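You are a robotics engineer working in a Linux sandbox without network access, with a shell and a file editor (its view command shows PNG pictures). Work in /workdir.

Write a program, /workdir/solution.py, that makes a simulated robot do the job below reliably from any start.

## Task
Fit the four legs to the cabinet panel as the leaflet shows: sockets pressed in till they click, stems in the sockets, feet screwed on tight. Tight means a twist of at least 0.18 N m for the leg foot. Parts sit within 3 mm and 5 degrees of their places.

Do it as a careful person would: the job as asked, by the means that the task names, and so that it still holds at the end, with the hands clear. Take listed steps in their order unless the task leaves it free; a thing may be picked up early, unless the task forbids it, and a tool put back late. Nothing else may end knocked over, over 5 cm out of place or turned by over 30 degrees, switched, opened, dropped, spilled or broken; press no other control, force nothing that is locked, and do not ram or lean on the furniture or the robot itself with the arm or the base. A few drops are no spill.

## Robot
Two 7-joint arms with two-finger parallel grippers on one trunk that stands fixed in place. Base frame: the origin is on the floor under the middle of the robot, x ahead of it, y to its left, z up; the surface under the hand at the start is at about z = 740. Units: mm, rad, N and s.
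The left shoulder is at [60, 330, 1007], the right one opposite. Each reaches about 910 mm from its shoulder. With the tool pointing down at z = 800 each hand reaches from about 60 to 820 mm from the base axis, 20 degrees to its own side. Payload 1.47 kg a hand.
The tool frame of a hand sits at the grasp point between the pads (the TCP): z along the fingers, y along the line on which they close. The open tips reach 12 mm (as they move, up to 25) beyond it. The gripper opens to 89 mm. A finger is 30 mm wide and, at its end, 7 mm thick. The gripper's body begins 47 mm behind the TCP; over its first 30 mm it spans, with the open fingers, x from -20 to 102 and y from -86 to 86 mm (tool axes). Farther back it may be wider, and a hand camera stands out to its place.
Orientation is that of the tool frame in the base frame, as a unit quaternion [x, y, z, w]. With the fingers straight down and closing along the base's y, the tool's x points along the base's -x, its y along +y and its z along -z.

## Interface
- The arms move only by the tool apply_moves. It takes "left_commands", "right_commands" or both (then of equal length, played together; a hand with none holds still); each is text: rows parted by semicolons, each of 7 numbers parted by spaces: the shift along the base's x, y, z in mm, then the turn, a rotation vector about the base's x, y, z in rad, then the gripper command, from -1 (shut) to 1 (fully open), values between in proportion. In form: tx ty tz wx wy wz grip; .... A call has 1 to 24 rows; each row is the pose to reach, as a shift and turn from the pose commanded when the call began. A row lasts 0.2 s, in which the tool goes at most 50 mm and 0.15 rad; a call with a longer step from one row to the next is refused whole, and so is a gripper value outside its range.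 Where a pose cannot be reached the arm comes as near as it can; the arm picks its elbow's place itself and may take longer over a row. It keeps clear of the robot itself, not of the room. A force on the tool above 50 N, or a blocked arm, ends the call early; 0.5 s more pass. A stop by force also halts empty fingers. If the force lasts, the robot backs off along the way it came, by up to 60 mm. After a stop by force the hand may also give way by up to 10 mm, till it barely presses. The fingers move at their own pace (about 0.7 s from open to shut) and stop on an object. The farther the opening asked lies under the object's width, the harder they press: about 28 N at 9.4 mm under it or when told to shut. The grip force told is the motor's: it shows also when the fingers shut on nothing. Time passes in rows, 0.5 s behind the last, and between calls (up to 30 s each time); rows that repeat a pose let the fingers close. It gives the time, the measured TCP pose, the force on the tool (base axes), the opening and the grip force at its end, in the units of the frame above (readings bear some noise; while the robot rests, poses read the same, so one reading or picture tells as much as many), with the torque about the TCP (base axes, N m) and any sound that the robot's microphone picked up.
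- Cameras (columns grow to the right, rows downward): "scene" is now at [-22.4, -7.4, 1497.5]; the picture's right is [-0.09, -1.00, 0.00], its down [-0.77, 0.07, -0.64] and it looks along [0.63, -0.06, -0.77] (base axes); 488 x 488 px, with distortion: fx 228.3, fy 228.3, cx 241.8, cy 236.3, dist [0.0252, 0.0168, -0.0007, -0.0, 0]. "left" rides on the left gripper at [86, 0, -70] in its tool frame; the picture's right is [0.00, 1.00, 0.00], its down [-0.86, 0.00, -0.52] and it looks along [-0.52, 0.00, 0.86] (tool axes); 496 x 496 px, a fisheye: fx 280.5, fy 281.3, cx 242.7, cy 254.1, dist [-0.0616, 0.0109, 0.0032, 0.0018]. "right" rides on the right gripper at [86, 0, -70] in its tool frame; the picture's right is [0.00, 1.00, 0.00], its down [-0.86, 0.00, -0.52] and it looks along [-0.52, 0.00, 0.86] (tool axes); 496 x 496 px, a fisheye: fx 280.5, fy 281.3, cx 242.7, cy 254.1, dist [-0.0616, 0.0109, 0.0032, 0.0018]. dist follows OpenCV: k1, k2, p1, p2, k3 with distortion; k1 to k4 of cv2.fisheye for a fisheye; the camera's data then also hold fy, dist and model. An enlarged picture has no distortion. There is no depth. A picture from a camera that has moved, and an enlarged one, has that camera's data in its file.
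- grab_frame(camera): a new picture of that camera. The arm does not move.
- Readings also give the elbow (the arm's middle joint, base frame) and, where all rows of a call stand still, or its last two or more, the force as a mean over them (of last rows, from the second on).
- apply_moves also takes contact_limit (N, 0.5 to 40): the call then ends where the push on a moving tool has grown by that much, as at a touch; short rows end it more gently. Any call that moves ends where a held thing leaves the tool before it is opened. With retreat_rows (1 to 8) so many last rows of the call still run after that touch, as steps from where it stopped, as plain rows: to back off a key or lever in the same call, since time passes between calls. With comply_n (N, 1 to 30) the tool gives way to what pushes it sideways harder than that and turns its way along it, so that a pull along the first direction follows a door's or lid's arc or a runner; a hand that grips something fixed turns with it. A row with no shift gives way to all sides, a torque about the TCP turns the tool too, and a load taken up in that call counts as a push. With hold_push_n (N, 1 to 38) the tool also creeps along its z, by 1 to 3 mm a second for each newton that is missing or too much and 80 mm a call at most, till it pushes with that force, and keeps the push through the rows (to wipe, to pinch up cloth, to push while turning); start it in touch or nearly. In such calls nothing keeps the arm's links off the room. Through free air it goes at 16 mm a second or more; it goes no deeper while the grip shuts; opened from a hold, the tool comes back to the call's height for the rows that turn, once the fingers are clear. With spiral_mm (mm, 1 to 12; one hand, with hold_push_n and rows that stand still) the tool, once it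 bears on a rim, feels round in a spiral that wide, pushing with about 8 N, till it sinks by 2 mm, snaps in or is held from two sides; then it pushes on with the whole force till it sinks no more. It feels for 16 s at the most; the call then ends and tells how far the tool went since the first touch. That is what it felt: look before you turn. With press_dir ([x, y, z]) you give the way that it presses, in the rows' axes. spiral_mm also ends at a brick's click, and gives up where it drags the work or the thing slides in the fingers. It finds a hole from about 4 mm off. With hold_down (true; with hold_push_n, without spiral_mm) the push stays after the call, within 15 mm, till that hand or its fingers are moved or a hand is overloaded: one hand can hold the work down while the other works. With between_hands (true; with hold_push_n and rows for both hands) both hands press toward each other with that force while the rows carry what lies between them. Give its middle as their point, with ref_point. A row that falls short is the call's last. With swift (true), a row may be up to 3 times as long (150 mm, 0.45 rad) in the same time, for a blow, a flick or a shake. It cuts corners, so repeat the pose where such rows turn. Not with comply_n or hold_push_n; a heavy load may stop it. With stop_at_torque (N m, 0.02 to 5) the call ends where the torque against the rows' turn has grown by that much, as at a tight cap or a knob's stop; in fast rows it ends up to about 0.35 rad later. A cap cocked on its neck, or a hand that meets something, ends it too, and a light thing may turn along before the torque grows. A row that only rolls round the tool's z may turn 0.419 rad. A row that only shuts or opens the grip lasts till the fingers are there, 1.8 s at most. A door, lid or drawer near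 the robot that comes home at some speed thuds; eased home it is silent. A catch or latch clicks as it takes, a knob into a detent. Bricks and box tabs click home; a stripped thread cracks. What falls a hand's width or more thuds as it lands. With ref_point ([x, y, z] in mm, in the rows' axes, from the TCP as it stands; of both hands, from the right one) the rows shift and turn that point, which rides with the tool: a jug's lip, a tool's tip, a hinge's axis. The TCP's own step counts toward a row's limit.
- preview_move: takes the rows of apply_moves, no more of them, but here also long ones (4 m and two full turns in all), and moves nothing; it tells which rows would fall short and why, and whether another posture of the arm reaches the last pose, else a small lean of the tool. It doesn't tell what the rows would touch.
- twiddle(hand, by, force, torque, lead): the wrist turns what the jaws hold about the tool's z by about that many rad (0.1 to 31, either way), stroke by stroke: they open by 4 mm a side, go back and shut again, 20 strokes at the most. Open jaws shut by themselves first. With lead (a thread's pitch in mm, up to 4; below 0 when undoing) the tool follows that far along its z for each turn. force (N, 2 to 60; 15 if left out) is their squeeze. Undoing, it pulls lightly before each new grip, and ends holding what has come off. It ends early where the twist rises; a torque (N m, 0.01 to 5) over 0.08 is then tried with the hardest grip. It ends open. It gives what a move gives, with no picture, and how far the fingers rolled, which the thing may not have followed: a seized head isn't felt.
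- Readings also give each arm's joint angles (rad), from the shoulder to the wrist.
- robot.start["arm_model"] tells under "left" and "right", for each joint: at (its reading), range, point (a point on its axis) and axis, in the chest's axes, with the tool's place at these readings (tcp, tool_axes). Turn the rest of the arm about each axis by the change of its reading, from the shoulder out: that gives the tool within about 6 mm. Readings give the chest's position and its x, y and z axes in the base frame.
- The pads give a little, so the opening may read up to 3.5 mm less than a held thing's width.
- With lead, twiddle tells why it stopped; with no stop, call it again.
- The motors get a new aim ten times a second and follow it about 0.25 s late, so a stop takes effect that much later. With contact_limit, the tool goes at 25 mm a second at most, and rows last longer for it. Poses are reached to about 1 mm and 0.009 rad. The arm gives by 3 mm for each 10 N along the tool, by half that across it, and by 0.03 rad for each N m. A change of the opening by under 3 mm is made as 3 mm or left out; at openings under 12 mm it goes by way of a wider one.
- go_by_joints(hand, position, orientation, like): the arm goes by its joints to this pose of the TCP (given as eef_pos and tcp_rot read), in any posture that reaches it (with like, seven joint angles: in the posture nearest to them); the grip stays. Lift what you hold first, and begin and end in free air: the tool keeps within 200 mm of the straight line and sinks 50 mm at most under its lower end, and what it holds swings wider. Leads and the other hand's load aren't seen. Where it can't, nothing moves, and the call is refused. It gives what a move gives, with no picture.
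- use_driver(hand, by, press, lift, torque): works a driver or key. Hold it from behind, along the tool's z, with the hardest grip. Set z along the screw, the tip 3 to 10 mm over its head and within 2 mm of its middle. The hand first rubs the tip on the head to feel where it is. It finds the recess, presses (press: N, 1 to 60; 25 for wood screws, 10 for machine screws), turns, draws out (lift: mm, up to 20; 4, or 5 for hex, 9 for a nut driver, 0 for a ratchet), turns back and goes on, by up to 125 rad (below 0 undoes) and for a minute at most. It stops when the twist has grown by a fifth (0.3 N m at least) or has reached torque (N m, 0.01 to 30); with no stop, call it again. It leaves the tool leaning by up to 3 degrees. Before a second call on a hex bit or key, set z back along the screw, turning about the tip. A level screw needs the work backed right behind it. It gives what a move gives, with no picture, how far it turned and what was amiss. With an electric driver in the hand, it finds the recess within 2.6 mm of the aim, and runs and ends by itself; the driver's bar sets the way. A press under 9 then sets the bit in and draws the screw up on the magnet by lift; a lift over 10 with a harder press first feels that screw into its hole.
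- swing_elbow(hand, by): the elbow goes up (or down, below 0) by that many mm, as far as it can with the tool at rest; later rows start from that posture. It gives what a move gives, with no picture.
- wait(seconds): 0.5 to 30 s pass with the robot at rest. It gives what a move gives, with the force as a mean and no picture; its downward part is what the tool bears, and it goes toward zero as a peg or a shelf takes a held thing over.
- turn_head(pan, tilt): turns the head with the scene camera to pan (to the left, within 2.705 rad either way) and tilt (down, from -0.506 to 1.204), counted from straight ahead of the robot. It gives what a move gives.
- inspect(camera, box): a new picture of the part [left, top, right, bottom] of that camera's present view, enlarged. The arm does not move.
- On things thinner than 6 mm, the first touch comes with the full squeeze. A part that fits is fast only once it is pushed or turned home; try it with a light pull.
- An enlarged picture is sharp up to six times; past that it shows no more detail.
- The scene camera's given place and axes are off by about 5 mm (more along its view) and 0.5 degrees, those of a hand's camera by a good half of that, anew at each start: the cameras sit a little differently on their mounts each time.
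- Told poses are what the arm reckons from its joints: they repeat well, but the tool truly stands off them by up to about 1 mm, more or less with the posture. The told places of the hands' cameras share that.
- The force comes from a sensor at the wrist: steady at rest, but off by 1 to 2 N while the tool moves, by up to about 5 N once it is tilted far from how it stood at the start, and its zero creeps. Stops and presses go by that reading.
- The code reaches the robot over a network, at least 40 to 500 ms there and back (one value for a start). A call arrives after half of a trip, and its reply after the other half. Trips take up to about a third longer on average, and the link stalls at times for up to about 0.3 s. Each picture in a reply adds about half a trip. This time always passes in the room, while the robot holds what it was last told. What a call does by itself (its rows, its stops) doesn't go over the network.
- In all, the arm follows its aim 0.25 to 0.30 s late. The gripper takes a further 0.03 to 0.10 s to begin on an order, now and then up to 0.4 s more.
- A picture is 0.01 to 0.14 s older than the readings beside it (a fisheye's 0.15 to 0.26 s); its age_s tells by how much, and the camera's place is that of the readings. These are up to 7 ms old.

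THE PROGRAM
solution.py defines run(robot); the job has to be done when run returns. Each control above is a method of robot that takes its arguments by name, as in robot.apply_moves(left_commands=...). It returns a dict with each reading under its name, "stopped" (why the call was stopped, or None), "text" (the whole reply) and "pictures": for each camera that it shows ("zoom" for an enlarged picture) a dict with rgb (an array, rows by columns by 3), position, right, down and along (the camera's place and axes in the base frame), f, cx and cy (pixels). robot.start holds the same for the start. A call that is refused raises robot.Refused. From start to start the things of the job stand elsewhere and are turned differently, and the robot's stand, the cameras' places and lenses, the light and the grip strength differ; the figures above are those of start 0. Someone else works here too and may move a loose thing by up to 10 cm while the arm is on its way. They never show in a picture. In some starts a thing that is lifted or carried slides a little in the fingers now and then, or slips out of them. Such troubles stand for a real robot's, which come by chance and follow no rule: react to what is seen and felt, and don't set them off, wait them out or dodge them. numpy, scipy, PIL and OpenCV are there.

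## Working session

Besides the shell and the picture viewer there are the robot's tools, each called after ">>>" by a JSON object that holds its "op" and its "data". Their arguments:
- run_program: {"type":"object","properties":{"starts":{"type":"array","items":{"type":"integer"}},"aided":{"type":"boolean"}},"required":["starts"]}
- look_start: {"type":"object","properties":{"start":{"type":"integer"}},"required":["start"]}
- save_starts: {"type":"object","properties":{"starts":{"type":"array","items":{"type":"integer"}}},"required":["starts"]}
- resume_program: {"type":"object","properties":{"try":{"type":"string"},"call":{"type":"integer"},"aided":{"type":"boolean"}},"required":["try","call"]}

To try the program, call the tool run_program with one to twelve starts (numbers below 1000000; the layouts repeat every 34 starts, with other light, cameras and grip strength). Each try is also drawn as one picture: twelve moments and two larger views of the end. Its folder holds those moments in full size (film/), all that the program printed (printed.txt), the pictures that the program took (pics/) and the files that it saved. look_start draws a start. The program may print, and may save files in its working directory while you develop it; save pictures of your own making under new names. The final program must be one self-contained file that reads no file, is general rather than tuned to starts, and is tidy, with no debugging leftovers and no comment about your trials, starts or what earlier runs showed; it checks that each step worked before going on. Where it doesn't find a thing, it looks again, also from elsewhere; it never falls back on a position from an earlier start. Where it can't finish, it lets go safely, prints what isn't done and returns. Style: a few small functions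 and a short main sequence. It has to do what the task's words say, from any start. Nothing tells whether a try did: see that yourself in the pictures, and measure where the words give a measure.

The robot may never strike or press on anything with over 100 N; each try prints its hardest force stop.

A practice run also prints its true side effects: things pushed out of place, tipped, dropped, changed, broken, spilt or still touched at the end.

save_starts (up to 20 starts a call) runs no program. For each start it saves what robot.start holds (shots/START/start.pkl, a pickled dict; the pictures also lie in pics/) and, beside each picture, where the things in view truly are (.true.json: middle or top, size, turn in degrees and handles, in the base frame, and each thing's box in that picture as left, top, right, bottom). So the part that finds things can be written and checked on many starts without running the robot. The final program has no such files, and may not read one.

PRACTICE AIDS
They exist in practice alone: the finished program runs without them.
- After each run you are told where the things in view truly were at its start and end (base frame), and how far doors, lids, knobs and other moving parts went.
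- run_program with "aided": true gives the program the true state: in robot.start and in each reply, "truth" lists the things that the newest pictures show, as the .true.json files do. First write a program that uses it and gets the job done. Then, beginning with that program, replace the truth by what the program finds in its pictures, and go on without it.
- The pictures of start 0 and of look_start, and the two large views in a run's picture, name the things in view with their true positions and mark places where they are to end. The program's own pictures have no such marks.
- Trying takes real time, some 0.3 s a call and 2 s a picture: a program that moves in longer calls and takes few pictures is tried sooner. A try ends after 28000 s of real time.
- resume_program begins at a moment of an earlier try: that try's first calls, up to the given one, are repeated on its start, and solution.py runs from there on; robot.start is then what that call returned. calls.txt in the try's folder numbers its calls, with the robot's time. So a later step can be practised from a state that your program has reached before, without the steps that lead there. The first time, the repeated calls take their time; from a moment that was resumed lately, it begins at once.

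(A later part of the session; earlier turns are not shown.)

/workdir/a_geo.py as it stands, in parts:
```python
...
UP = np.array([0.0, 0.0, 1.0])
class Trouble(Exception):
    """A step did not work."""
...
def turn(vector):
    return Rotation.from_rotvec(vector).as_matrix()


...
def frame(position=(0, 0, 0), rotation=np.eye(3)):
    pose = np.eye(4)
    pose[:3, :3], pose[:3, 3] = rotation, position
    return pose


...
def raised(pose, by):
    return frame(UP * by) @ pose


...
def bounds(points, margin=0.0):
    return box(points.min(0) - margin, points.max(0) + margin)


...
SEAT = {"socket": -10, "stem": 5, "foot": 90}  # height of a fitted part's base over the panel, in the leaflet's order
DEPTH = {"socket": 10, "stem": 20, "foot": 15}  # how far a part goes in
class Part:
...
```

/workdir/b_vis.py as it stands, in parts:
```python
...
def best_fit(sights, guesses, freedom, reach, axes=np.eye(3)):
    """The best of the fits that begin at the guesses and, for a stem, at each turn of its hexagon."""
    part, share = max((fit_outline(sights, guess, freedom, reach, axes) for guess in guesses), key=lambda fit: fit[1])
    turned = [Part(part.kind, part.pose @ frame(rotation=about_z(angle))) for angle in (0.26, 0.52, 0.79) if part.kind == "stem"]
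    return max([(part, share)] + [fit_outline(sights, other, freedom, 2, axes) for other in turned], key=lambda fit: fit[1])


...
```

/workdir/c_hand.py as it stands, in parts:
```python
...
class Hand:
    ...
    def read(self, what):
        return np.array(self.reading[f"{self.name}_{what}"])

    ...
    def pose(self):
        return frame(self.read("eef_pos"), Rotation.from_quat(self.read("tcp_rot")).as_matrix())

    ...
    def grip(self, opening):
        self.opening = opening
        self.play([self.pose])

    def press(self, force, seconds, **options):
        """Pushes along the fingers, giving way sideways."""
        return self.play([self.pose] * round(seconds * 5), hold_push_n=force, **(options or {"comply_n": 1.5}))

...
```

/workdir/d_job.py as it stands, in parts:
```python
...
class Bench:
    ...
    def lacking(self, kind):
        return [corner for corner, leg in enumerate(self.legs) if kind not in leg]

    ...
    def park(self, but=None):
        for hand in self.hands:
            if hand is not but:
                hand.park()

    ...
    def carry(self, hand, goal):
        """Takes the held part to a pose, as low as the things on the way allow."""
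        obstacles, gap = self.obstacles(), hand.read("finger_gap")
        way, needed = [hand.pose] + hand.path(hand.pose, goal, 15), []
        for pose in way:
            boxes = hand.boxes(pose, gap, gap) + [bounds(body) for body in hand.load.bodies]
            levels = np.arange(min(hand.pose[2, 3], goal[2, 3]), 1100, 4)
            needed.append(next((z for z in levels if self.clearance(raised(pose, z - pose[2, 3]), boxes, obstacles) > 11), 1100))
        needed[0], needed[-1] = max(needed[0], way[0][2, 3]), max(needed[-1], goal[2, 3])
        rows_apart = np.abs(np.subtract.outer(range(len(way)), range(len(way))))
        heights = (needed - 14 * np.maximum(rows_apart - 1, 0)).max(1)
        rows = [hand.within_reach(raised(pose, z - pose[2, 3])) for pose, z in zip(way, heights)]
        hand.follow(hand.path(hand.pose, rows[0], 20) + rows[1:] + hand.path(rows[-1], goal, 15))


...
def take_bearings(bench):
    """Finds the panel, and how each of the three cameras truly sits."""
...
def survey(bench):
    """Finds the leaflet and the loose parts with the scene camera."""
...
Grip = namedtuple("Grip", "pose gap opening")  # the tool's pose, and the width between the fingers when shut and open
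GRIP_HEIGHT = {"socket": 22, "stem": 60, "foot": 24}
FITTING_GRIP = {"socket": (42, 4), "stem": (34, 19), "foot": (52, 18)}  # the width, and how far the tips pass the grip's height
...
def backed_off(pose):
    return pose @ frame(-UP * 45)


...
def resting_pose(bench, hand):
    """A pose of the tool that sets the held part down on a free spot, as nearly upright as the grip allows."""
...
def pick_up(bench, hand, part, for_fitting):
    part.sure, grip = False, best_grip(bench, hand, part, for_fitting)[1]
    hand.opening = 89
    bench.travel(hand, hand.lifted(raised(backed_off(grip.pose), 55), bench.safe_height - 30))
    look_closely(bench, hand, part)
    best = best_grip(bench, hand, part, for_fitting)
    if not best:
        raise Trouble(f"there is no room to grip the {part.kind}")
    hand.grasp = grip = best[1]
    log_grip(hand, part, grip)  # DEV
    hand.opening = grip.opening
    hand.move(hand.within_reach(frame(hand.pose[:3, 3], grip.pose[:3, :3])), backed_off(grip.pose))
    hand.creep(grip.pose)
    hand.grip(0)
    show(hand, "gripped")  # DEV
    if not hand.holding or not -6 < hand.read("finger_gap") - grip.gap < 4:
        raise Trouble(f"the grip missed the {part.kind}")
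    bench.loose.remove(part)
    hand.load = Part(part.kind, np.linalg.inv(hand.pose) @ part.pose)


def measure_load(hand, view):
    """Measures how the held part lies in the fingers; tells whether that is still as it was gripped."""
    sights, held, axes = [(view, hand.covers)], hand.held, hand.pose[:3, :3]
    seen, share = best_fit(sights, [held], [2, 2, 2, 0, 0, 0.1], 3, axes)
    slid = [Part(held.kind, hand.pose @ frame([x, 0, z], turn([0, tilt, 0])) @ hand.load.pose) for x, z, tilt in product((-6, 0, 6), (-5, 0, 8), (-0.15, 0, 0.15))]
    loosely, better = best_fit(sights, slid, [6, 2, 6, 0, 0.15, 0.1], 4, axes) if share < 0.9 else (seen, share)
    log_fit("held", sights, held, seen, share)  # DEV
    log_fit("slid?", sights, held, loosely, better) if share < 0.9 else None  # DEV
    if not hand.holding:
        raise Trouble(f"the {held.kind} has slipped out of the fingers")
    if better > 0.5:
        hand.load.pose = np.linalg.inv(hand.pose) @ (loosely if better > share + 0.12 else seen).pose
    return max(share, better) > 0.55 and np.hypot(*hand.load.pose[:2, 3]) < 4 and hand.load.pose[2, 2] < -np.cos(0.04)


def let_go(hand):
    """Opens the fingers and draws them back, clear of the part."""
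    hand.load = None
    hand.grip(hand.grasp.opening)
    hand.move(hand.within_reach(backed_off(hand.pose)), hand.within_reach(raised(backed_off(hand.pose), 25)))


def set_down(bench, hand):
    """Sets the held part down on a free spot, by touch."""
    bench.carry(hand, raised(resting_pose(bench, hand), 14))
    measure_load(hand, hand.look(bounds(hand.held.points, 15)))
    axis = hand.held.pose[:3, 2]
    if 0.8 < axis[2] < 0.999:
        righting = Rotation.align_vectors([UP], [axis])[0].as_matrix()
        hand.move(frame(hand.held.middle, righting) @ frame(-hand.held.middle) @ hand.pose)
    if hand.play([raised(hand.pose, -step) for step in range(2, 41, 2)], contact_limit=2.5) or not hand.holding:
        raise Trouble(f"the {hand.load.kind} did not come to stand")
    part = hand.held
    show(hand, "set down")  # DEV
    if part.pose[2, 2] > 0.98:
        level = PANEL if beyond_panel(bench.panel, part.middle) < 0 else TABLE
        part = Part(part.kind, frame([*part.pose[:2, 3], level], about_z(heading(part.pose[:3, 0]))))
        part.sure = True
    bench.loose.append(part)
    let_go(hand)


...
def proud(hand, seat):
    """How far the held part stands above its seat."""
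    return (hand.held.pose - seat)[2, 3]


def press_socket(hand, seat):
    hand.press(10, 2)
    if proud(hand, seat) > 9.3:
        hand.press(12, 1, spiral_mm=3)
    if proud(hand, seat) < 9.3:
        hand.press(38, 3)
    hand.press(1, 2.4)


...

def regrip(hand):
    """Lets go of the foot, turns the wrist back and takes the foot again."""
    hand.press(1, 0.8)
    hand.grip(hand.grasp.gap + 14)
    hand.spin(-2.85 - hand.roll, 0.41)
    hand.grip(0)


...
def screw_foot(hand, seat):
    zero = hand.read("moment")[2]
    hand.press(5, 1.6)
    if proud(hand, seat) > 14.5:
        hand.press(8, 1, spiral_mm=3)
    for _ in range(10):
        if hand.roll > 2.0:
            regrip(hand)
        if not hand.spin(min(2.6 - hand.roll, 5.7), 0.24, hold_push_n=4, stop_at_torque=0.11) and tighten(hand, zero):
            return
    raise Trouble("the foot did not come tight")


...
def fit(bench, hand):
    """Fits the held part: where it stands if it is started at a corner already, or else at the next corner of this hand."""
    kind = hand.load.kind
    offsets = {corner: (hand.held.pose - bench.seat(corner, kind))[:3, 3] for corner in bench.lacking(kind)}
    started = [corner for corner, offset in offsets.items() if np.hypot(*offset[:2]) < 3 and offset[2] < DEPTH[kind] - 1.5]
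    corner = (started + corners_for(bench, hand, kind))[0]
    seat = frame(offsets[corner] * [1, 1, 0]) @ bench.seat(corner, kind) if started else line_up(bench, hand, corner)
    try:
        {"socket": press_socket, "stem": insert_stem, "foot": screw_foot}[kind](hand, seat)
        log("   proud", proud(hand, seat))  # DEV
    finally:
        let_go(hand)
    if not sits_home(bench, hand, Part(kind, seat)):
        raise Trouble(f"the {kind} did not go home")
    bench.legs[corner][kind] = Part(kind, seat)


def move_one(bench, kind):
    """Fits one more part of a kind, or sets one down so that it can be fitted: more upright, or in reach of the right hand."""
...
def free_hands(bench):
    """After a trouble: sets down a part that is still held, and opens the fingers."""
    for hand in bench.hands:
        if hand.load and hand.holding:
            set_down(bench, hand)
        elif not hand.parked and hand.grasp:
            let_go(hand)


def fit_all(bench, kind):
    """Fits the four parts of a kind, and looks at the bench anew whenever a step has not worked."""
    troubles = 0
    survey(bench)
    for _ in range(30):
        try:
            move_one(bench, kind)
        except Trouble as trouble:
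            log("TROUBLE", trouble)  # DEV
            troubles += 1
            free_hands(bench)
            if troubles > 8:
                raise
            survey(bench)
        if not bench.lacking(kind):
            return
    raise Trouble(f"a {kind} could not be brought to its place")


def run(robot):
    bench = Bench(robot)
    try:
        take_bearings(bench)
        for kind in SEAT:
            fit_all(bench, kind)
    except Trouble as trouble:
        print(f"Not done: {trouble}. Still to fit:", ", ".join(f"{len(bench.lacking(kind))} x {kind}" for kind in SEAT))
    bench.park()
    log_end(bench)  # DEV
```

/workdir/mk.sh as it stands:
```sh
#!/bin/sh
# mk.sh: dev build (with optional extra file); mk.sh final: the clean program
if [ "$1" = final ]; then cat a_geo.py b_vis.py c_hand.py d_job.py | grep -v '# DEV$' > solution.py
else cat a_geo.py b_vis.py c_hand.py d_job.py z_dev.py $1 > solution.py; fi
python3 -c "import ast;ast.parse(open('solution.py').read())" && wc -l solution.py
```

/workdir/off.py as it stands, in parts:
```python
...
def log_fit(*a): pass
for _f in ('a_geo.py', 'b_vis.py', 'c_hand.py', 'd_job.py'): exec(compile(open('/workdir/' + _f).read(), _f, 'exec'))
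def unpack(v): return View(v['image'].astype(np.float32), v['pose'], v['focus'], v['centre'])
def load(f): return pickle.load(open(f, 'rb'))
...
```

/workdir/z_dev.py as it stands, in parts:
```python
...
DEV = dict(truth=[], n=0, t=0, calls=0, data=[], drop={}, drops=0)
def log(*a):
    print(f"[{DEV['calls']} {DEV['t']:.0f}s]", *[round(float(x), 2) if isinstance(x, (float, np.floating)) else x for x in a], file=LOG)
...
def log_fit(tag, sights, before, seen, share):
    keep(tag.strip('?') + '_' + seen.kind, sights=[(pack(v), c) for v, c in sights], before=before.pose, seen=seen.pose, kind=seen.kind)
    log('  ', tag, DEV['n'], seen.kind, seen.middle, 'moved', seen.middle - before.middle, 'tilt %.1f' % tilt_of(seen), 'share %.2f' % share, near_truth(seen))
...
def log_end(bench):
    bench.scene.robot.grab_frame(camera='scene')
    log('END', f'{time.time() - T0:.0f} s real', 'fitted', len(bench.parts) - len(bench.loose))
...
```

```bash
cd /workdir && python3 - <<'E'
s=open('d_job.py').read()
def rep(a,b):
    global s
    assert s.count(a)==1,(s.count(a),a)
    s=s.replace(a,b)
rep('GRIP_HEIGHT = {"socket": 22, "stem": 60, "foot": 24}','GRIP_HEIGHT = {"socket": 22, "stem": 65, "foot": 24}')
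rep("return pose @ frame(-UP * 45)","return pose @ frame(-UP * 54)")
rep("raised(backed_off(grip.pose), 55)","raised(backed_off(grip.pose), 46)")
rep("raised(backed_off(hand.pose), 25)","raised(backed_off(hand.pose), 16)")
a=s.index("def measure_load"); b=s.index("def let_go")
s=s[:a]+'''def measure_load(hand, view):
    """Measures how the held part lies in the fingers; tells whether that is still straight enough to fit it."""
    sights, held, axes = [(view, hand.covers)], hand.held, hand.pose[:3, :3]
    if not hand.holding:
        raise Trouble(f"the {held.kind} has slipped out of the fingers")
    seen, share = best_fit(sights, [held], [2, 2, 2, 0, 0, 0.1], 3, axes)
    log_fit("held", sights, held, seen, share)  # DEV
    if share < 0.87:
        slides = [frame([x, 0, z], turn([0, tilt, 0])) for x, z, tilt in product((-8, 0, 8), (-3, 5, 13, 21), (-0.15, 0, 0.15))]
        slid = best_fit(sights, [Part(held.kind, hand.pose @ slide @ hand.load.pose) for slide in slides], [6, 2, 6, 0, 0.15, 0.1], 5, axes)
        log_fit("slid?", sights, held, *slid)  # DEV
        seen, share = slid if slid[1] > share + 0.12 else (seen, share)
    if share > 0.6:
        hand.load.pose = np.linalg.inv(hand.pose) @ seen.pose
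    return share > 0.6 and np.hypot(*hand.load.pose[:2, 3]) < 4 and hand.load.pose[2, 2] < -np.cos(0.04)


'''+s[b:]
a=s.index("def press_socket"); b=s.index("def regrip")
s=s[:a]+'''def start_in(hand, seat, force):
    """Lowers the held part into its place with a light push, and feels round if it bears on the rim."""
    on_rim = DEPTH[hand.load.kind] - 0.7
    hand.press(force, 2.6)
    log("   started", proud(hand, seat))  # DEV
    if proud(hand, seat) > on_rim:
        hand.press(force + 2, 1, spiral_mm=3)
    if proud(hand, seat) > on_rim:
        raise Trouble(f"the {hand.load.kind} did not go in")


def press_socket(hand, seat):
    """Presses harder and harder until the socket clicks."""
    for force in (18, 28, 38):
        if "snap" not in hand.reading["text"]:
            hand.press(force, 3)
    hand.press(1, 2.4)


def insert_stem(hand, seat):
    for force in (20, 34):
        if proud(hand, seat) > 1.5:
            hand.press(force, 2.4)
    hand.press(1, 1.6)


'''+s[b:]
rep('''    zero = hand.read("moment")[2]
    hand.press(5, 1.6)
    if proud(hand, seat) > 14.5:
        hand.press(8, 1, spiral_mm=3)
    for _ in range(10):''','''    zero = hand.read("moment")[2]
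    for _ in range(14):''')
rep('''    try:
        {"socket": press_socket''','''    start_in(hand, seat, {"socket": 10, "stem": 8, "foot": 5}[kind])
    try:
        {"socket": press_socket''')
a=s.index("def fit_all")
s=s[:a]+'''def fit_all(bench, kind):
    """Fits the four parts of a kind, and looks at the bench anew whenever a step has not worked."""
    for _ in range(10):
        try:
            free_hands(bench)
            survey(bench)
            for _ in range(16):
                move_one(bench, kind)
                if not bench.lacking(kind):
                    return
        except Trouble as trouble:
            log("TROUBLE", trouble)  # DEV
            print(f"Trying again: {trouble}.")
    raise Trouble(f"a {kind} could not be brought to its place")


def withdraw(bench):
    """Sets down whatever is held and takes both hands clear."""
    for _ in range(3):
        try:
            free_hands(bench)
            return bench.park()
        except Trouble as trouble:
            print(f"The hands are not clear yet: {trouble}.")


def run(robot):
    bench = Bench(robot)
    try:
        take_bearings(bench)
        for kind in SEAT:
            fit_all(bench, kind)
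    except Trouble as trouble:
        print(f"Not done: {trouble}. Still to fit:", ", ".join(f"{len(bench.lacking(kind))} x {kind}" for kind in SEAT))
    withdraw(bench)
    log_end(bench)  # DEV
'''
open('d_job.py','w').write(s)
E
grep -n "heard" runs/020_start1/calls.txt | head -3; grep -h "heard" runs/0*/log.txt | sed -E 's/.*(heard: [a-z ,]*).*/\1/' | sort | uniq -c; grep -h "hold_push_n': 5," runs/020_*/log.txt | sed -E 's/.*(M \[[^]]*\]).*/\1/' | tr '\n' ' '
```

```text
     42 heard: snap
      2 heard: thud
M [-0.07, 0.22, 0.01] M [-0.21, 0.04, 0.0] M [-0.13, 0.15, 0.02] M [-0.04, -0.06, 0.0] M [0.04, -0.06, 0.0] M [-0.01, -0.08, 0.0] M [-0.05, -0.11, 0.0] M [0.01, 0.0, 0.0] M [0.08, -0.08, 0.02] M [-0.04, 0.01, 0.0] M [0.01, -0.13, 0.01] M [-0.05, 0.03, 0.02] M [0.02, -0.03, -0.02] M [-0.06, 0.02, 0.02] M [-0.04, 0.11, 0.02] M [-0.09, 0.12, 0.02] M [0.1, -0.04, -0.03] M [0.1, 0.1, 0.0] M [-0.02, -0.01, -0.04] M [-0.03, -0.06, 0.01] M [-0.22, 0.04, 0.0] M [-0.17, 0.13, 0.0] M [-0.03, 0.06, 0.02] M [0.05, -0.13, 0.0] 
```

```bash
cd /workdir && python3 - <<'E'
s=open('d_job.py').read()
def rep(a,b):
    global s
    assert s.count(a)==1,(s.count(a),a)
    s=s.replace(a,b)
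rep('''    hand.load = None
    hand.grip(hand.grasp.opening)
''','''    hand.grip(hand.grasp.opening)
    hand.load = hand.grasp = None
''')
rep("elif not hand.parked and hand.grasp:","elif hand.grasp:")
rep('''    """Takes the held part to a pose, as low as the things on the way allow."""''','''    """Takes the held part to a pose, as low as the things on the way allow, with room for it to slide."""''')
rep("[bounds(body) for body in hand.load.bodies]","[bounds(np.vstack([body, body + UP * 7])) for body in hand.load.bodies]")
rep("raised(resting_pose(bench, hand), 14)","raised(resting_pose(bench, hand), 19)")
rep("range(2, 41, 2)], contact_limit=2.5)","range(2, 47, 2)], contact_limit=2.5)")
open('d_job.py','w').write(s)
E
cat > tmp/drop1.py <<'E'
DEV['drop']={'socket':2,'stem':2,'foot':2}; DEV['chance']=0.45; DEV['seed']=1
E
./mk.sh tmp/drop1.py
```

```text
1272 solution.py
```

>>> {"op": "run_program", "data": {"starts": [0,2,3,4,6,7,8,12,13,14,15,17], "aided": true}}

```text
start 0: the program ran to its end; ended at 1255 s after 687 calls; force stops 0; side effects: none; picture: runs/021_start0/film.png
truly, at the start (base frame, mm): leg stem middle [723.0, -472.0, 790.0], turned -67.0 degrees; leg stem middle [459.0, -544.0, 790.0], turned -87.0 degrees; leg stem middle [767.0, -230.0, 790.0], turned -145.0 degrees; leg stem middle [520.0, -342.0, 790.0], turned 154.0 degrees; leg socket middle [519.0, 245.0, 757.0], turned 4.0 degrees; leg foot middle [447.0, -42.0, 755.0], turned -111.0 degrees; leg socket middle [542.0, 443.0, 757.0], turned 104.0 degrees; leg foot middle [437.0, -449.0, 755.0], turned -90.0 degrees; leg socket middle [639.0, 227.0, 757.0], turned 3.0 degrees; leg foot middle [646.0, -327.0, 755.0], turned 157.0 degrees; leg socket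 middle [516.0, 329.0, 757.0], turned 35.0 degrees; leg foot middle [736.0, -343.0, 755.0], turned 78.0 degrees
truly, at the end (base frame, mm): leg stem middle [690.0, -190.0, 825.0], turned -33.0 degrees; leg stem middle [690.0, 90.0, 825.0], turned -29.0 degrees; leg stem middle [540.0, 90.0, 825.0], turned -93.0 degrees; leg stem middle [540.0, -190.0, 825.0], turned -153.0 degrees; leg socket middle [690.0, -190.0, 778.0], turned -90.0 degrees; leg foot middle [540.0, 90.0, 875.0], turned 37.0 degrees; leg socket middle [690.0, 90.0, 778.0], turned 90.0 degrees; leg foot middle [540.0, -190.0, 875.0], turned 97.0 degrees; leg socket middle [540.0, -190.0, 778.0], turned -90.0 degrees; leg foot middle [535.0, -382.0, 755.0], turned 113.0 degrees; leg socket middle [540.0, 90.0, 778.0], turned 90.0 degrees; leg foot middle [690.0, -190.0, 875.0], turned 95.0 degrees
Trying again: test drop.
Trying again: test drop.
Trying again: test drop.
Trying again: test drop.
Trying again: the grip missed the foot.
Trying again: test drop.
Trying again: test drop.
Trying again: the foot has slid in the fingers.
Trying again: no foot can be gripped.
Trying again: no foot can be gripped.
Trying again: no foot can be gripped.
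Trying again: no foot can be gripped.
Trying again: no foot can be gripped.
Trying again: no foot can be gripped.
Not done: a foot could not be brought to its place. Still to fit: 0 x socket, 0 x stem, 1 x foot

start 2: the program ran to its end; ended at 1668 s after 839 calls; force stops 0; side effects: none; picture: runs/021_start2/film.png
truly, at the start (base frame, mm): leg stem middle [461.0, -117.0, 790.0], turned 106.0 degrees; leg stem middle [540.0, -517.0, 790.0], turned -159.0 degrees; leg stem middle [648.0, -325.0, 790.0], turned -16.0 degrees; leg stem middle [745.0, -307.0, 790.0], turned -67.0 degrees; leg socket middle [466.0, 252.0, 757.0], turned 19.0 degrees; leg foot middle [451.0, -346.0, 755.0], turned -180.0 degrees; leg socket middle [592.0, 457.0, 757.0], turned 164.0 degrees; leg foot middle [525.0, -416.0, 755.0], turned -85.0 degrees; leg socket middle [677.0, 200.0, 757.0], turned 14.0 degrees; leg foot middle [558.0, -342.0, 755.0], turned -88.0 degrees; leg socket middle [691.0, 382.0, 757.0], turned -172.0 degrees; leg foot middle [681.0, -475.0, 755.0], turned 175.0 degrees
truly, at the end (base frame, mm): leg stem middle [690.0, 90.0, 825.0], turned -90.0 degrees; leg stem middle [690.0, -190.0, 825.0], turned -153.0 degrees; leg stem middle [540.0, 90.0, 825.0], turned 87.0 degrees; leg stem middle [540.0, -190.0, 825.0], turned -33.0 degrees; leg socket middle [540.0, -190.0, 778.0], turned -90.0 degrees; leg foot middle [540.0, -190.0, 875.0], turned -158.0 degrees; leg socket middle [690.0, 90.0, 778.0], turned 90.0 degrees; leg foot middle [580.0, -47.0, 792.0], turned 18.0 degrees; leg socket middle [690.0, -190.0, 778.0], turned -90.0 degrees; leg foot middle [540.0, 90.0, 875.0], turned -55.0 degrees; leg socket middle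 [540.0, 90.0, 778.0], turned -90.0 degrees; leg foot middle [690.0, -190.0, 875.0], turned -149.0 degrees
Trying again: the right hand was stopped: stopped in row 12 (right hand): the held thing left the tool; the commanded pose is now the measured one.
Trying again: test drop.
Trying again: test drop.
Trying again: the grip missed the socket.
Trying again: the grip missed the socket.
Trying again: test drop.
Trying again: test drop.
Trying again: the right hand was stopped: stopped in row 8 (right hand): the held thing left the tool; the commanded pose is now the measured one.
Trying again: the stem is not as it was.
Trying again: no stem can be gripped.
Trying again: what seemed a stem is none.
Trying again: test drop.
Trying again: what seemed a foot is none.
Trying again: what seemed a foot is none.
Trying again: what seemed a foot is none.
Trying again: what seemed a foot is none.
Trying again: what seemed a foot is none.
Trying again: what seemed a foot is none.
Trying again: what seemed a foot is none.
Trying again: what seemed a foot is none.
Trying again: what seemed a foot is none.
Not done: a foot could not be brought to its place. Still to fit: 0 x socket, 0 x stem, 1 x foot

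start 3: the program ran to its end; ended at 597 s after 316 calls; force stops 0; side effects: none; picture: runs/021_start3/film.png
truly, at the start (base frame, mm): leg stem middle [521.0, -326.0, 790.0], turned 143.0 degrees; leg stem middle [851.0, -195.0, 790.0], turned -62.0 degrees; leg stem middle [880.0, -314.0, 790.0], turned -105.0 degrees; leg stem middle [508.0, -390.0, 790.0], turned 115.0 degrees; leg socket middle [731.0, 337.0, 757.0], turned 108.0 degrees; leg foot middle [597.0, -248.0, 755.0], turned -49.0 degrees; leg socket middle [481.0, 336.0, 757.0], turned 88.0 degrees; leg foot middle [445.0, -100.0, 755.0], turned -9.0 degrees; leg socket middle [634.0, 329.0, 757.0], turned -98.0 degrees; leg foot middle [699.0, -303.0, 755.0], turned 26.0 degrees; leg socket middle [724.0, 450.0, 757.0], turned -94.0 degrees; leg foot middle [465.0, -226.0, 755.0], turned -1.0 degrees
truly, at the end (base frame, mm): leg stem middle [521.0, -326.0, 790.0], turned 143.0 degrees; leg stem middle [851.0, -195.0, 790.0], turned -62.0 degrees; leg stem middle [880.0, -314.0, 790.0], turned -105.0 degrees; leg stem middle [508.0, -390.0, 790.0], turned 115.0 degrees; leg socket middle [540.0, 190.0, 778.0], turned 90.0 degrees; leg foot middle [597.0, -248.0, 755.0], turned -49.0 degrees; leg socket middle [652.0, 271.0, 771.0], turned 101.0 degrees; leg foot middle [445.0, -100.0, 755.0], turned -9.0 degrees; leg socket middle [540.0, -90.0, 778.0], turned -90.0 degrees; leg foot middle [699.0, -303.0, 755.0], turned 26.0 degrees; leg socket middle [690.0, 190.0, 778.0], turned -90.0 degrees; leg foot middle [465.0, -226.0, 755.0], turned -1.0 degrees
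Trying again: test drop.
Trying again: what seemed a socket is none.
Trying again: test drop.
Trying again: the socket is not as it was.
Trying again: the grip missed the socket.
Trying again: no socket can be gripped.
Trying again: no socket can be gripped.
Trying again: what seemed a socket is none.
Trying again: what seemed a socket is none.
Trying again: what seemed a socket is none.
Not done: a socket could not be brought to its place. Still to fit: 1 x socket, 4 x stem, 4 x foot

start 4: the program ran to its end; ended at 1251 s after 611 calls; force stops 0; side effects: none; picture: runs/021_start4/film.png
truly, at the start (base frame, mm): leg stem middle [450.0, 22.0, 790.0], turned 128.0 degrees; leg stem middle [621.0, -459.0, 790.0], turned 152.0 degrees; leg stem middle [740.0, -246.0, 790.0], turned -12.0 degrees; leg stem middle [612.0, -330.0, 790.0], turned -20.0 degrees; leg socket middle [671.0, 363.0, 757.0], turned 49.0 degrees; leg foot middle [609.0, -255.0, 755.0], turned 92.0 degrees; leg socket middle [461.0, 357.0, 757.0], turned 107.0 degrees; leg foot middle [465.0, -251.0, 755.0], turned -9.0 degrees; leg socket middle [568.0, 372.0, 757.0], turned 41.0 degrees; leg foot middle [810.0, -239.0, 755.0], turned -22.0 degrees; leg socket middle [626.0, 542.0, 757.0], turned 97.0 degrees; leg foot middle [792.0, -401.0, 755.0], turned 135.0 degrees
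truly, at the end (base frame, mm): leg stem middle [690.0, 190.0, 825.0], turned 150.0 degrees; leg stem middle [540.0, -90.0, 825.0], turned -152.0 degrees; leg stem middle [690.0, -90.0, 825.0], turned 27.0 degrees; leg stem middle [540.0, 190.0, 825.0], turned -31.0 degrees; leg socket middle [540.0, -90.0, 778.0], turned 90.0 degrees; leg foot middle [690.0, -90.0, 875.0], turned 107.0 degrees; leg socket middle [690.0, 190.0, 778.0], turned 90.0 degrees; leg foot middle [604.0, -72.0, 785.0], turned -15.0 degrees; leg socket middle [690.0, -90.0, 778.0], turned -90.0 degrees; leg foot middle [590.0, 32.0, 785.0], turned -82.0 degrees; leg socket middle [540.0, 190.0, 778.0], turned 90.0 degrees; leg foot middle [540.0, -90.0, 875.0], turned 173.0 degrees
Trying again: test drop.
Trying again: test drop.
Trying again: test drop.
Trying again: test drop.
Trying again: test drop.
Trying again: test drop.
Trying again: no foot can be gripped.
Trying again: no foot can be gripped.
Trying again: no foot can be gripped.
Trying again: no foot can be gripped.
Trying again: no foot can be gripped.
Trying again: no foot can be gripped.
Trying again: no foot can be gripped.
Trying again: no foot can be gripped.
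Not done: a foot could not be brought to its place. Still to fit: 0 x socket, 0 x stem, 2 x foot

start 6: the program ran to its end; ended at 402 s after 236 calls; force stops 0; side effects: none; picture: runs/021_start6/film.png
truly, at the start (base frame, mm): leg stem middle [635.0, -209.0, 790.0], turned 2.0 degrees; leg stem middle [536.0, -300.0, 790.0], turned 130.0 degrees; leg stem middle [732.0, -356.0, 790.0], turned -65.0 degrees; leg stem middle [733.0, -218.0, 790.0], turned -1.0 degrees; leg socket middle [614.0, 296.0, 757.0], turned -170.0 degrees; leg foot middle [474.0, -215.0, 755.0], turned 102.0 degrees; leg socket middle [484.0, 502.0, 757.0], turned 47.0 degrees; leg foot middle [452.0, -318.0, 755.0], turned 77.0 degrees; leg socket middle [448.0, 121.0, 757.0], turned -96.0 degrees; leg foot middle [579.0, -453.0, 755.0], turned 103.0 degrees; leg socket middle [705.0, 382.0, 757.0], turned 80.0 degrees; leg foot middle [638.0, -291.0, 755.0], turned -97.0 degrees
truly, at the end (base frame, mm): leg stem middle [635.0, -209.0, 790.0], turned 2.0 degrees; leg stem middle [536.0, -300.0, 790.0], turned 130.0 degrees; leg stem middle [732.0, -356.0, 790.0], turned -65.0 degrees; leg stem middle [733.0, -218.0, 790.0], turned -1.0 degrees; leg socket middle [614.0, 296.0, 757.0], turned -170.0 degrees; leg foot middle [474.0, -215.0, 755.0], turned 102.0 degrees; leg socket middle [540.0, 190.0, 778.0], turned 90.0 degrees; leg foot middle [452.0, -318.0, 755.0], turned 77.0 degrees; leg socket middle [690.0, -90.0, 778.0], turned -90.0 degrees; leg foot middle [579.0, -453.0, 755.0], turned 103.0 degrees; leg socket middle [690.0, 190.0, 778.0], turned 90.0 degrees; leg foot middle [638.0, -291.0, 755.0], turned -97.0 degrees
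Trying again: the grip missed the socket.
Trying again: test drop.
Trying again: test drop.
Trying again: the grip missed the socket.
Trying again: no socket can be gripped.
Trying again: no socket can be gripped.
Trying again: no socket can be gripped.
Trying again: no socket can be gripped.
Trying again: no socket can be gripped.
Trying again: no socket can be gripped.
Not done: a socket could not be brought to its place. Still to fit: 1 x socket, 4 x stem, 4 x foot

start 7: the program ran to its end; ended at 1184 s after 565 calls; force stops 0; side effects: none; picture: runs/021_start7/film.png
truly, at the start (base frame, mm): leg stem middle [430.0, -146.0, 790.0], turned 78.0 degrees; leg stem middle [490.0, -503.0, 790.0], turned -87.0 degrees; leg stem middle [668.0, -279.0, 790.0], turned 88.0 degrees; leg stem middle [810.0, -295.0, 790.0], turned 141.0 degrees; leg socket middle [654.0, 212.0, 757.0], turned -172.0 degrees; leg foot middle [452.0, -314.0, 755.0], turned -90.0 degrees; leg socket middle [552.0, 436.0, 757.0], turned -17.0 degrees; leg foot middle [673.0, -501.0, 755.0], turned -168.0 degrees; leg socket middle [709.0, 308.0, 757.0], turned -145.0 degrees; leg foot middle [781.0, -392.0, 755.0], turned 101.0 degrees; leg socket middle [535.0, 296.0, 757.0], turned 149.0 degrees; leg foot middle [546.0, -354.0, 755.0], turned -139.0 degrees
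truly, at the end (base frame, mm): leg stem middle [690.0, 90.0, 825.0], turned 91.0 degrees; leg stem middle [690.0, -190.0, 825.0], turned -32.0 degrees; leg stem middle [540.0, -190.0, 825.0], turned 87.0 degrees; leg stem middle [540.0, 90.0, 825.0], turned 151.0 degrees; leg socket middle [690.0, -190.0, 778.0], turned 90.0 degrees; leg foot middle [690.0, -190.0, 875.0], turned -70.0 degrees; leg socket middle [540.0, -190.0, 778.0], turned -90.0 degrees; leg foot middle [905.0, -688.0, 755.0], turned -180.0 degrees; leg socket middle [690.0, 90.0, 778.0], turned -90.0 degrees; leg foot middle [603.0, -386.0, 755.0], turned -91.0 degrees; leg socket middle [540.0, 90.0, 778.0], turned 90.0 degrees; leg foot middle [540.0, -190.0, 875.0], turned -115.0 degrees
Trying again: test drop.
Trying again: test drop.
Trying again: test drop.
Trying again: test drop.
Trying again: test drop.
Trying again: test drop.
Trying again: no foot can be gripped.
Trying again: no foot can be gripped.
Trying again: no foot can be gripped.
Trying again: no foot can be gripped.
Trying again: no foot can be gripped.
Trying again: no foot can be gripped.
Trying again: no foot can be gripped.
Trying again: no foot can be gripped.
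Not done: a foot could not be brought to its place. Still to fit: 0 x socket, 0 x stem, 2 x foot

start 8: the program ran to its end; ended at 414 s after 241 calls; force stops 0; side effects: none; picture: runs/021_start8/film.png
truly, at the start (base frame, mm): leg stem middle [704.0, -233.0, 790.0], turned 172.0 degrees; leg stem middle [727.0, -420.0, 790.0], turned -48.0 degrees; leg stem middle [645.0, -238.0, 790.0], turned -133.0 degrees; leg stem middle [575.0, -227.0, 790.0], turned 124.0 degrees; leg socket middle [769.0, 301.0, 757.0], turned -99.0 degrees; leg foot middle [509.0, -425.0, 755.0], turned -38.0 degrees; leg socket middle [515.0, 339.0, 757.0], turned -1.0 degrees; leg foot middle [781.0, -260.0, 755.0], turned -165.0 degrees; leg socket middle [454.0, 236.0, 758.0], turned 139.0 degrees; leg foot middle [461.0, -38.0, 755.0], turned -28.0 degrees; leg socket middle [602.0, 428.0, 757.0], turned 38.0 degrees; leg foot middle [604.0, -347.0, 755.0], turned 151.0 degrees
truly, at the end (base frame, mm): leg stem middle [704.0, -233.0, 790.0], turned 172.0 degrees; leg stem middle [727.0, -420.0, 790.0], turned -48.0 degrees; leg stem middle [645.0, -238.0, 790.0], turned -133.0 degrees; leg stem middle [575.0, -227.0, 790.0], turned 124.0 degrees; leg socket middle [690.0, -90.0, 778.0], turned 90.0 degrees; leg foot middle [509.0, -425.0, 755.0], turned -38.0 degrees; leg socket middle [690.0, 190.0, 778.0], turned -90.0 degrees; leg foot middle [781.0, -260.0, 755.0], turned -165.0 degrees; leg socket middle [540.0, 190.0, 778.0], turned 90.0 degrees; leg foot middle [461.0, -38.0, 755.0], turned -28.0 degrees; leg socket middle [692.0, 392.0, 757.0], turned 65.0 degrees; leg foot middle [604.0, -347.0, 755.0], turned 151.0 degrees
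Trying again: test drop.
Trying again: what seemed a socket is none.
Trying again: the grip missed the socket.
Trying again: test drop.
Trying again: no socket can be gripped.
Trying again: no socket can be gripped.
Trying again: no socket can be gripped.
Trying again: no socket can be gripped.
Trying again: no socket can be gripped.
Trying again: no socket can be gripped.
Not done: a socket could not be brought to its place. Still to fit: 1 x socket, 4 x stem, 4 x foot

start 12: the program ran to its end; ended at 1223 s after 642 calls; force stops 0; side effects: none; picture: runs/021_start12/film.png
truly, at the start (base frame, mm): leg stem middle [714.0, -393.0, 790.0], turned 12.0 degrees; leg stem middle [490.0, -424.0, 790.0], turned -87.0 degrees; leg stem middle [770.0, -459.0, 790.0], turned -105.0 degrees; leg stem middle [648.0, -292.0, 790.0], turned -41.0 degrees; leg socket middle [485.0, 224.0, 757.0], turned 32.0 degrees; leg foot middle [450.0, -240.0, 755.0], turned 99.0 degrees; leg socket middle [521.0, 392.0, 757.0], turned 149.0 degrees; leg foot middle [555.0, -537.0, 755.0], turned -177.0 degrees; leg socket middle [671.0, 294.0, 757.0], turned 93.0 degrees; leg foot middle [870.0, -305.0, 755.0], turned -119.0 degrees; leg socket middle [595.0, 259.0, 757.0], turned 87.0 degrees; leg foot middle [589.0, -402.0, 755.0], turned 145.0 degrees
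truly, at the end (base frame, mm): leg stem middle [690.0, 90.0, 825.0], turned 148.0 degrees; leg stem middle [690.0, -190.0, 825.0], turned -93.0 degrees; leg stem middle [540.0, 90.0, 825.0], turned -31.0 degrees; leg stem middle [540.0, -190.0, 825.0], turned -33.0 degrees; leg socket middle [690.0, -190.0, 778.0], turned -90.0 degrees; leg foot middle [690.0, 90.0, 875.0], turned 91.0 degrees; leg socket middle [540.0, -190.0, 778.0], turned 90.0 degrees; leg foot middle [560.0, -444.0, 755.0], turned 139.0 degrees; leg socket middle [540.0, 90.0, 778.0], turned 90.0 degrees; leg foot middle [540.0, -190.0, 875.0], turned 175.0 degrees; leg socket middle [690.0, 90.0, 778.0], turned 90.0 degrees; leg foot middle [690.0, -190.0, 875.0], turned 167.0 degrees
Trying again: test drop.
Trying again: test drop.
Trying again: the grip missed the socket.
Trying again: test drop.
Trying again: test drop.
Trying again: test drop.
Trying again: test drop.
Trying again: no foot can be gripped.
Trying again: no foot can be gripped.
Trying again: no foot can be gripped.
Trying again: no foot can be gripped.
Trying again: no foot can be gripped.
Trying again: no foot can be gripped.
Trying again: no foot can be gripped.
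Trying again: no foot can be gripped.
Not done: a foot could not be brought to its place. Still to fit: 0 x socket, 0 x stem, 1 x foot

start 13: the program ran to its end; ended at 1345 s after 626 calls; force stops 0; side effects: none; picture: runs/021_start13/film.png
truly, at the start (base frame, mm): leg stem middle [614.0, -232.0, 790.0], turned 86.0 degrees; leg stem middle [566.0, -349.0, 790.0], turned -66.0 degrees; leg stem middle [476.0, -315.0, 790.0], turned -177.0 degrees; leg stem middle [707.0, -287.0, 790.0], turned 109.0 degrees; leg socket middle [591.0, 300.0, 757.0], turned -168.0 degrees; leg foot middle [543.0, -461.0, 755.0], turned 166.0 degrees; leg socket middle [605.0, 404.0, 757.0], turned 122.0 degrees; leg foot middle [456.0, -191.0, 755.0], turned 69.0 degrees; leg socket middle [488.0, 515.0, 757.0], turned 166.0 degrees; leg foot middle [436.0, -72.0, 755.0], turned 75.0 degrees; leg socket middle [713.0, 290.0, 757.0], turned 150.0 degrees; leg foot middle [847.0, -441.0, 755.0], turned 132.0 degrees
truly, at the end (base frame, mm): leg stem middle [540.0, 140.0, 825.0], turned -93.0 degrees; leg stem middle [690.0, -140.0, 825.0], turned -33.0 degrees; leg stem middle [540.0, -140.0, 825.0], turned 151.0 degrees; leg stem middle [690.0, 140.0, 825.0], turned -152.0 degrees; leg socket middle [690.0, -140.0, 778.0], turned 90.0 degrees; leg foot middle [690.0, -140.0, 875.0], turned -155.0 degrees; leg socket middle [690.0, 140.0, 778.0], turned 90.0 degrees; leg foot middle [540.0, 140.0, 875.0], turned 62.0 degrees; leg socket middle [540.0, 140.0, 778.0], turned 90.0 degrees; leg foot middle [690.0, 140.0, 875.0], turned 75.0 degrees; leg socket middle [540.0, -140.0, 777.0], turned 90.0 degrees; leg foot middle [550.0, -360.0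, 755.0], turned 91.0 degrees
Trying again: test drop.
Trying again: test drop.
Trying again: the stem has slid in the fingers.
Trying again: the right hand was stopped: stopped in row 3 (right hand): the arm was blocked; the commanded pose is now the measured one.
Trying again: test drop.
Trying again: the right hand was stopped: stopped in row 23 (right hand): the held thing left the tool; the commanded pose is now the measured one.
Trying again: no foot can be gripped.
Trying again: no foot can be gripped.
Trying again: no foot can be gripped.
Trying again: no foot can be gripped.
Trying again: no foot can be gripped.
Trying again: no foot can be gripped.
Trying again: no foot can be gripped.
Trying again: no foot can be gripped.
Not done: a foot could not be brought to its place. Still to fit: 0 x socket, 0 x stem, 1 x foot

start 14: the program ran to its end; ended at 1071 s after 439 calls; force stops 0; side effects: leg stem1 on the floor; picture: runs/021_start14/film.png
truly, at the start (base frame, mm): leg stem middle [645.0, -181.0, 790.0], turned -76.0 degrees; leg stem middle [654.0, -390.0, 790.0], turned 5.0 degrees; leg stem middle [724.0, -448.0, 790.0], turned 145.0 degrees; leg stem middle [755.0, -266.0, 790.0], turned -142.0 degrees; leg socket middle [454.0, 431.0, 757.0], turned -155.0 degrees; leg foot middle [493.0, -340.0, 755.0], turned -99.0 degrees; leg socket middle [673.0, 415.0, 757.0], turned -132.0 degrees; leg foot middle [661.0, -313.0, 755.0], turned -7.0 degrees; leg socket middle [576.0, 355.0, 757.0], turned 117.0 degrees; leg foot middle [554.0, -239.0, 755.0], turned 121.0 degrees; leg socket middle [636.0, 525.0, 757.0], turned 45.0 degrees; leg foot middle [465.0, -225.0, 755.0], turned -92.0 degrees
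truly, at the end (base frame, mm): leg stem middle [690.0, -89.0, 825.0], turned -90.0 degrees; leg stem middle [251.0, -113.0, 17.0], turned -21.0 degrees; leg stem middle [690.0, 191.0, 825.0], turned -150.0 degrees; leg stem middle [540.0, -90.0, 825.0], turned -150.0 degrees; leg socket middle [690.0, -90.0, 778.0], turned 90.0 degrees; leg foot middle [493.0, -340.0, 755.0], turned -99.0 degrees; leg socket middle [540.0, 190.0, 778.0], turned -90.0 degrees; leg foot middle [661.0, -313.0, 755.0], turned -7.0 degrees; leg socket middle [690.0, 190.0, 778.0], turned 90.0 degrees; leg foot middle [554.0, -239.0, 755.0], turned 121.0 degrees; leg socket middle [540.0, -90.0, 778.0], turned 90.0 degrees; leg foot middle [465.0, -225.0, 755.0], turned -92.0 degrees
Trying again: test drop.
Trying again: test drop.
Trying again: test drop.
Trying again: what seemed a stem is none.
Trying again: what seemed a stem is none.
Trying again: what seemed a stem is none.
Trying again: what seemed a stem is none.
Trying again: what seemed a stem is none.
Trying again: what seemed a stem is none.
Trying again: what seemed a stem is none.
Trying again: what seemed a stem is none.
Trying again: what seemed a stem is none.
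Not done: a stem could not be brought to its place. Still to fit: 0 x socket, 1 x stem, 4 x foot

start 15: the program ran to its end; ended at 388 s after 194 calls; force stops 0; side effects: none; picture: runs/021_start15/film.png
truly, at the start (base frame, mm): leg stem middle [519.0, -286.0, 790.0], turned -59.0 degrees; leg stem middle [457.0, -274.0, 790.0], turned 161.0 degrees; leg stem middle [524.0, -148.0, 790.0], turned 72.0 degrees; leg stem middle [591.0, -172.0, 790.0], turned 22.0 degrees; leg socket middle [443.0, 227.0, 757.0], turned -137.0 degrees; leg foot middle [431.0, -17.0, 755.0], turned 75.0 degrees; leg socket middle [552.0, 457.0, 757.0], turned -36.0 degrees; leg foot middle [832.0, -142.0, 755.0], turned -29.0 degrees; leg socket middle [651.0, 572.0, 757.0], turned -14.0 degrees; leg foot middle [720.0, -192.0, 755.0], turned -57.0 degrees; leg socket middle [666.0, 444.0, 757.0], turned -169.0 degrees; leg foot middle [445.0, -155.0, 755.0], turned -130.0 degrees
truly, at the end (base frame, mm): leg stem middle [519.0, -286.0, 790.0], turned -59.0 degrees; leg stem middle [457.0, -274.0, 790.0], turned 161.0 degrees; leg stem middle [524.0, -148.0, 790.0], turned 72.0 degrees; leg stem middle [591.0, -172.0, 790.0], turned 22.0 degrees; leg socket middle [540.0, 10.0, 778.0], turned 90.0 degrees; leg foot middle [431.0, -17.0, 755.0], turned 75.0 degrees; leg socket middle [690.0, 290.0, 778.0], turned -90.0 degrees; leg foot middle [832.0, -142.0, 755.0], turned -29.0 degrees; leg socket middle [541.0, 251.0, 787.0], turned -87.0 degrees; leg foot middle [720.0, -192.0, 755.0], turned -57.0 degrees; leg socket middle [587.0, 205.0, 787.0], turned -121.0 degrees; leg foot middle [445.0, -155.0, 755.0], turned -130.0 degrees
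Trying again: test drop.
Trying again: the place for the socket was not seen.
Trying again: the place for the socket was not seen.
Trying again: test drop.
Trying again: what seemed a socket is none.
Trying again: no socket can be gripped.
Trying again: no socket can be gripped.
Trying again: no socket can be gripped.
Trying again: no socket can be gripped.
Trying again: no socket can be gripped.
Not done: a socket could not be brought to its place. Still to fit: 2 x socket, 4 x stem, 4 x foot

start 17: the program ran to its end; ended at 634 s after 359 calls; force stops 0; side effects: none; picture: runs/021_start17/film.png
truly, at the start (base frame, mm): leg stem middle [553.0, -188.0, 790.0], turned -31.0 degrees; leg stem middle [620.0, -406.0, 790.0], turned 105.0 degrees; leg stem middle [647.0, -300.0, 790.0], turned 65.0 degrees; leg stem middle [719.0, -304.0, 790.0], turned 78.0 degrees; leg socket middle [533.0, 405.0, 757.0], turned 69.0 degrees; leg foot middle [452.0, -173.0, 755.0], turned 149.0 degrees; leg socket middle [491.0, 532.0, 757.0], turned -152.0 degrees; leg foot middle [504.0, -272.0, 755.0], turned 102.0 degrees; leg socket middle [656.0, 377.0, 757.0], turned 114.0 degrees; leg foot middle [434.0, 34.0, 755.0], turned -70.0 degrees; leg socket middle [764.0, 519.0, 757.0], turned -159.0 degrees; leg foot middle [664.0, -173.0, 755.0], turned -155.0 degrees
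truly, at the end (base frame, mm): leg stem middle [553.0, -188.0, 790.0], turned -31.0 degrees; leg stem middle [478.0, 64.0, 786.0], turned 108.0 degrees; leg stem middle [690.0, -39.0, 825.0], turned 90.0 degrees; leg stem middle [719.0, -304.0, 790.0], turned 78.0 degrees; leg socket middle [540.0, -40.0, 778.0], turned 90.0 degrees; leg foot middle [452.0, -173.0, 755.0], turned 149.0 degrees; leg socket middle [540.0, 240.0, 778.0], turned -90.0 degrees; leg foot middle [504.0, -272.0, 755.0], turned 102.0 degrees; leg socket middle [690.0, 240.0, 778.0], turned 90.0 degrees; leg foot middle [431.0, 36.0, 755.0], turned -74.0 degrees; leg socket middle [690.0, -40.0, 778.0], turned 90.0 degrees; leg foot middle [664.0, -173.0, 755.0], turned -155.0 degrees
Trying again: test drop.
Trying again: test drop.
Trying again: test drop.
Trying again: what seemed a stem is none.
Trying again: what seemed a stem is none.
Trying again: what seemed a stem is none.
Trying again: what seemed a stem is none.
Trying again: what seemed a stem is none.
Trying again: what seemed a stem is none.
Trying again: what seemed a stem is none.
Trying again: what seemed a stem is none.
Trying again: what seemed a stem is none.
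Not done: a stem could not be brought to its place. Still to fit: 0 x socket, 3 x stem, 4 x foot
```

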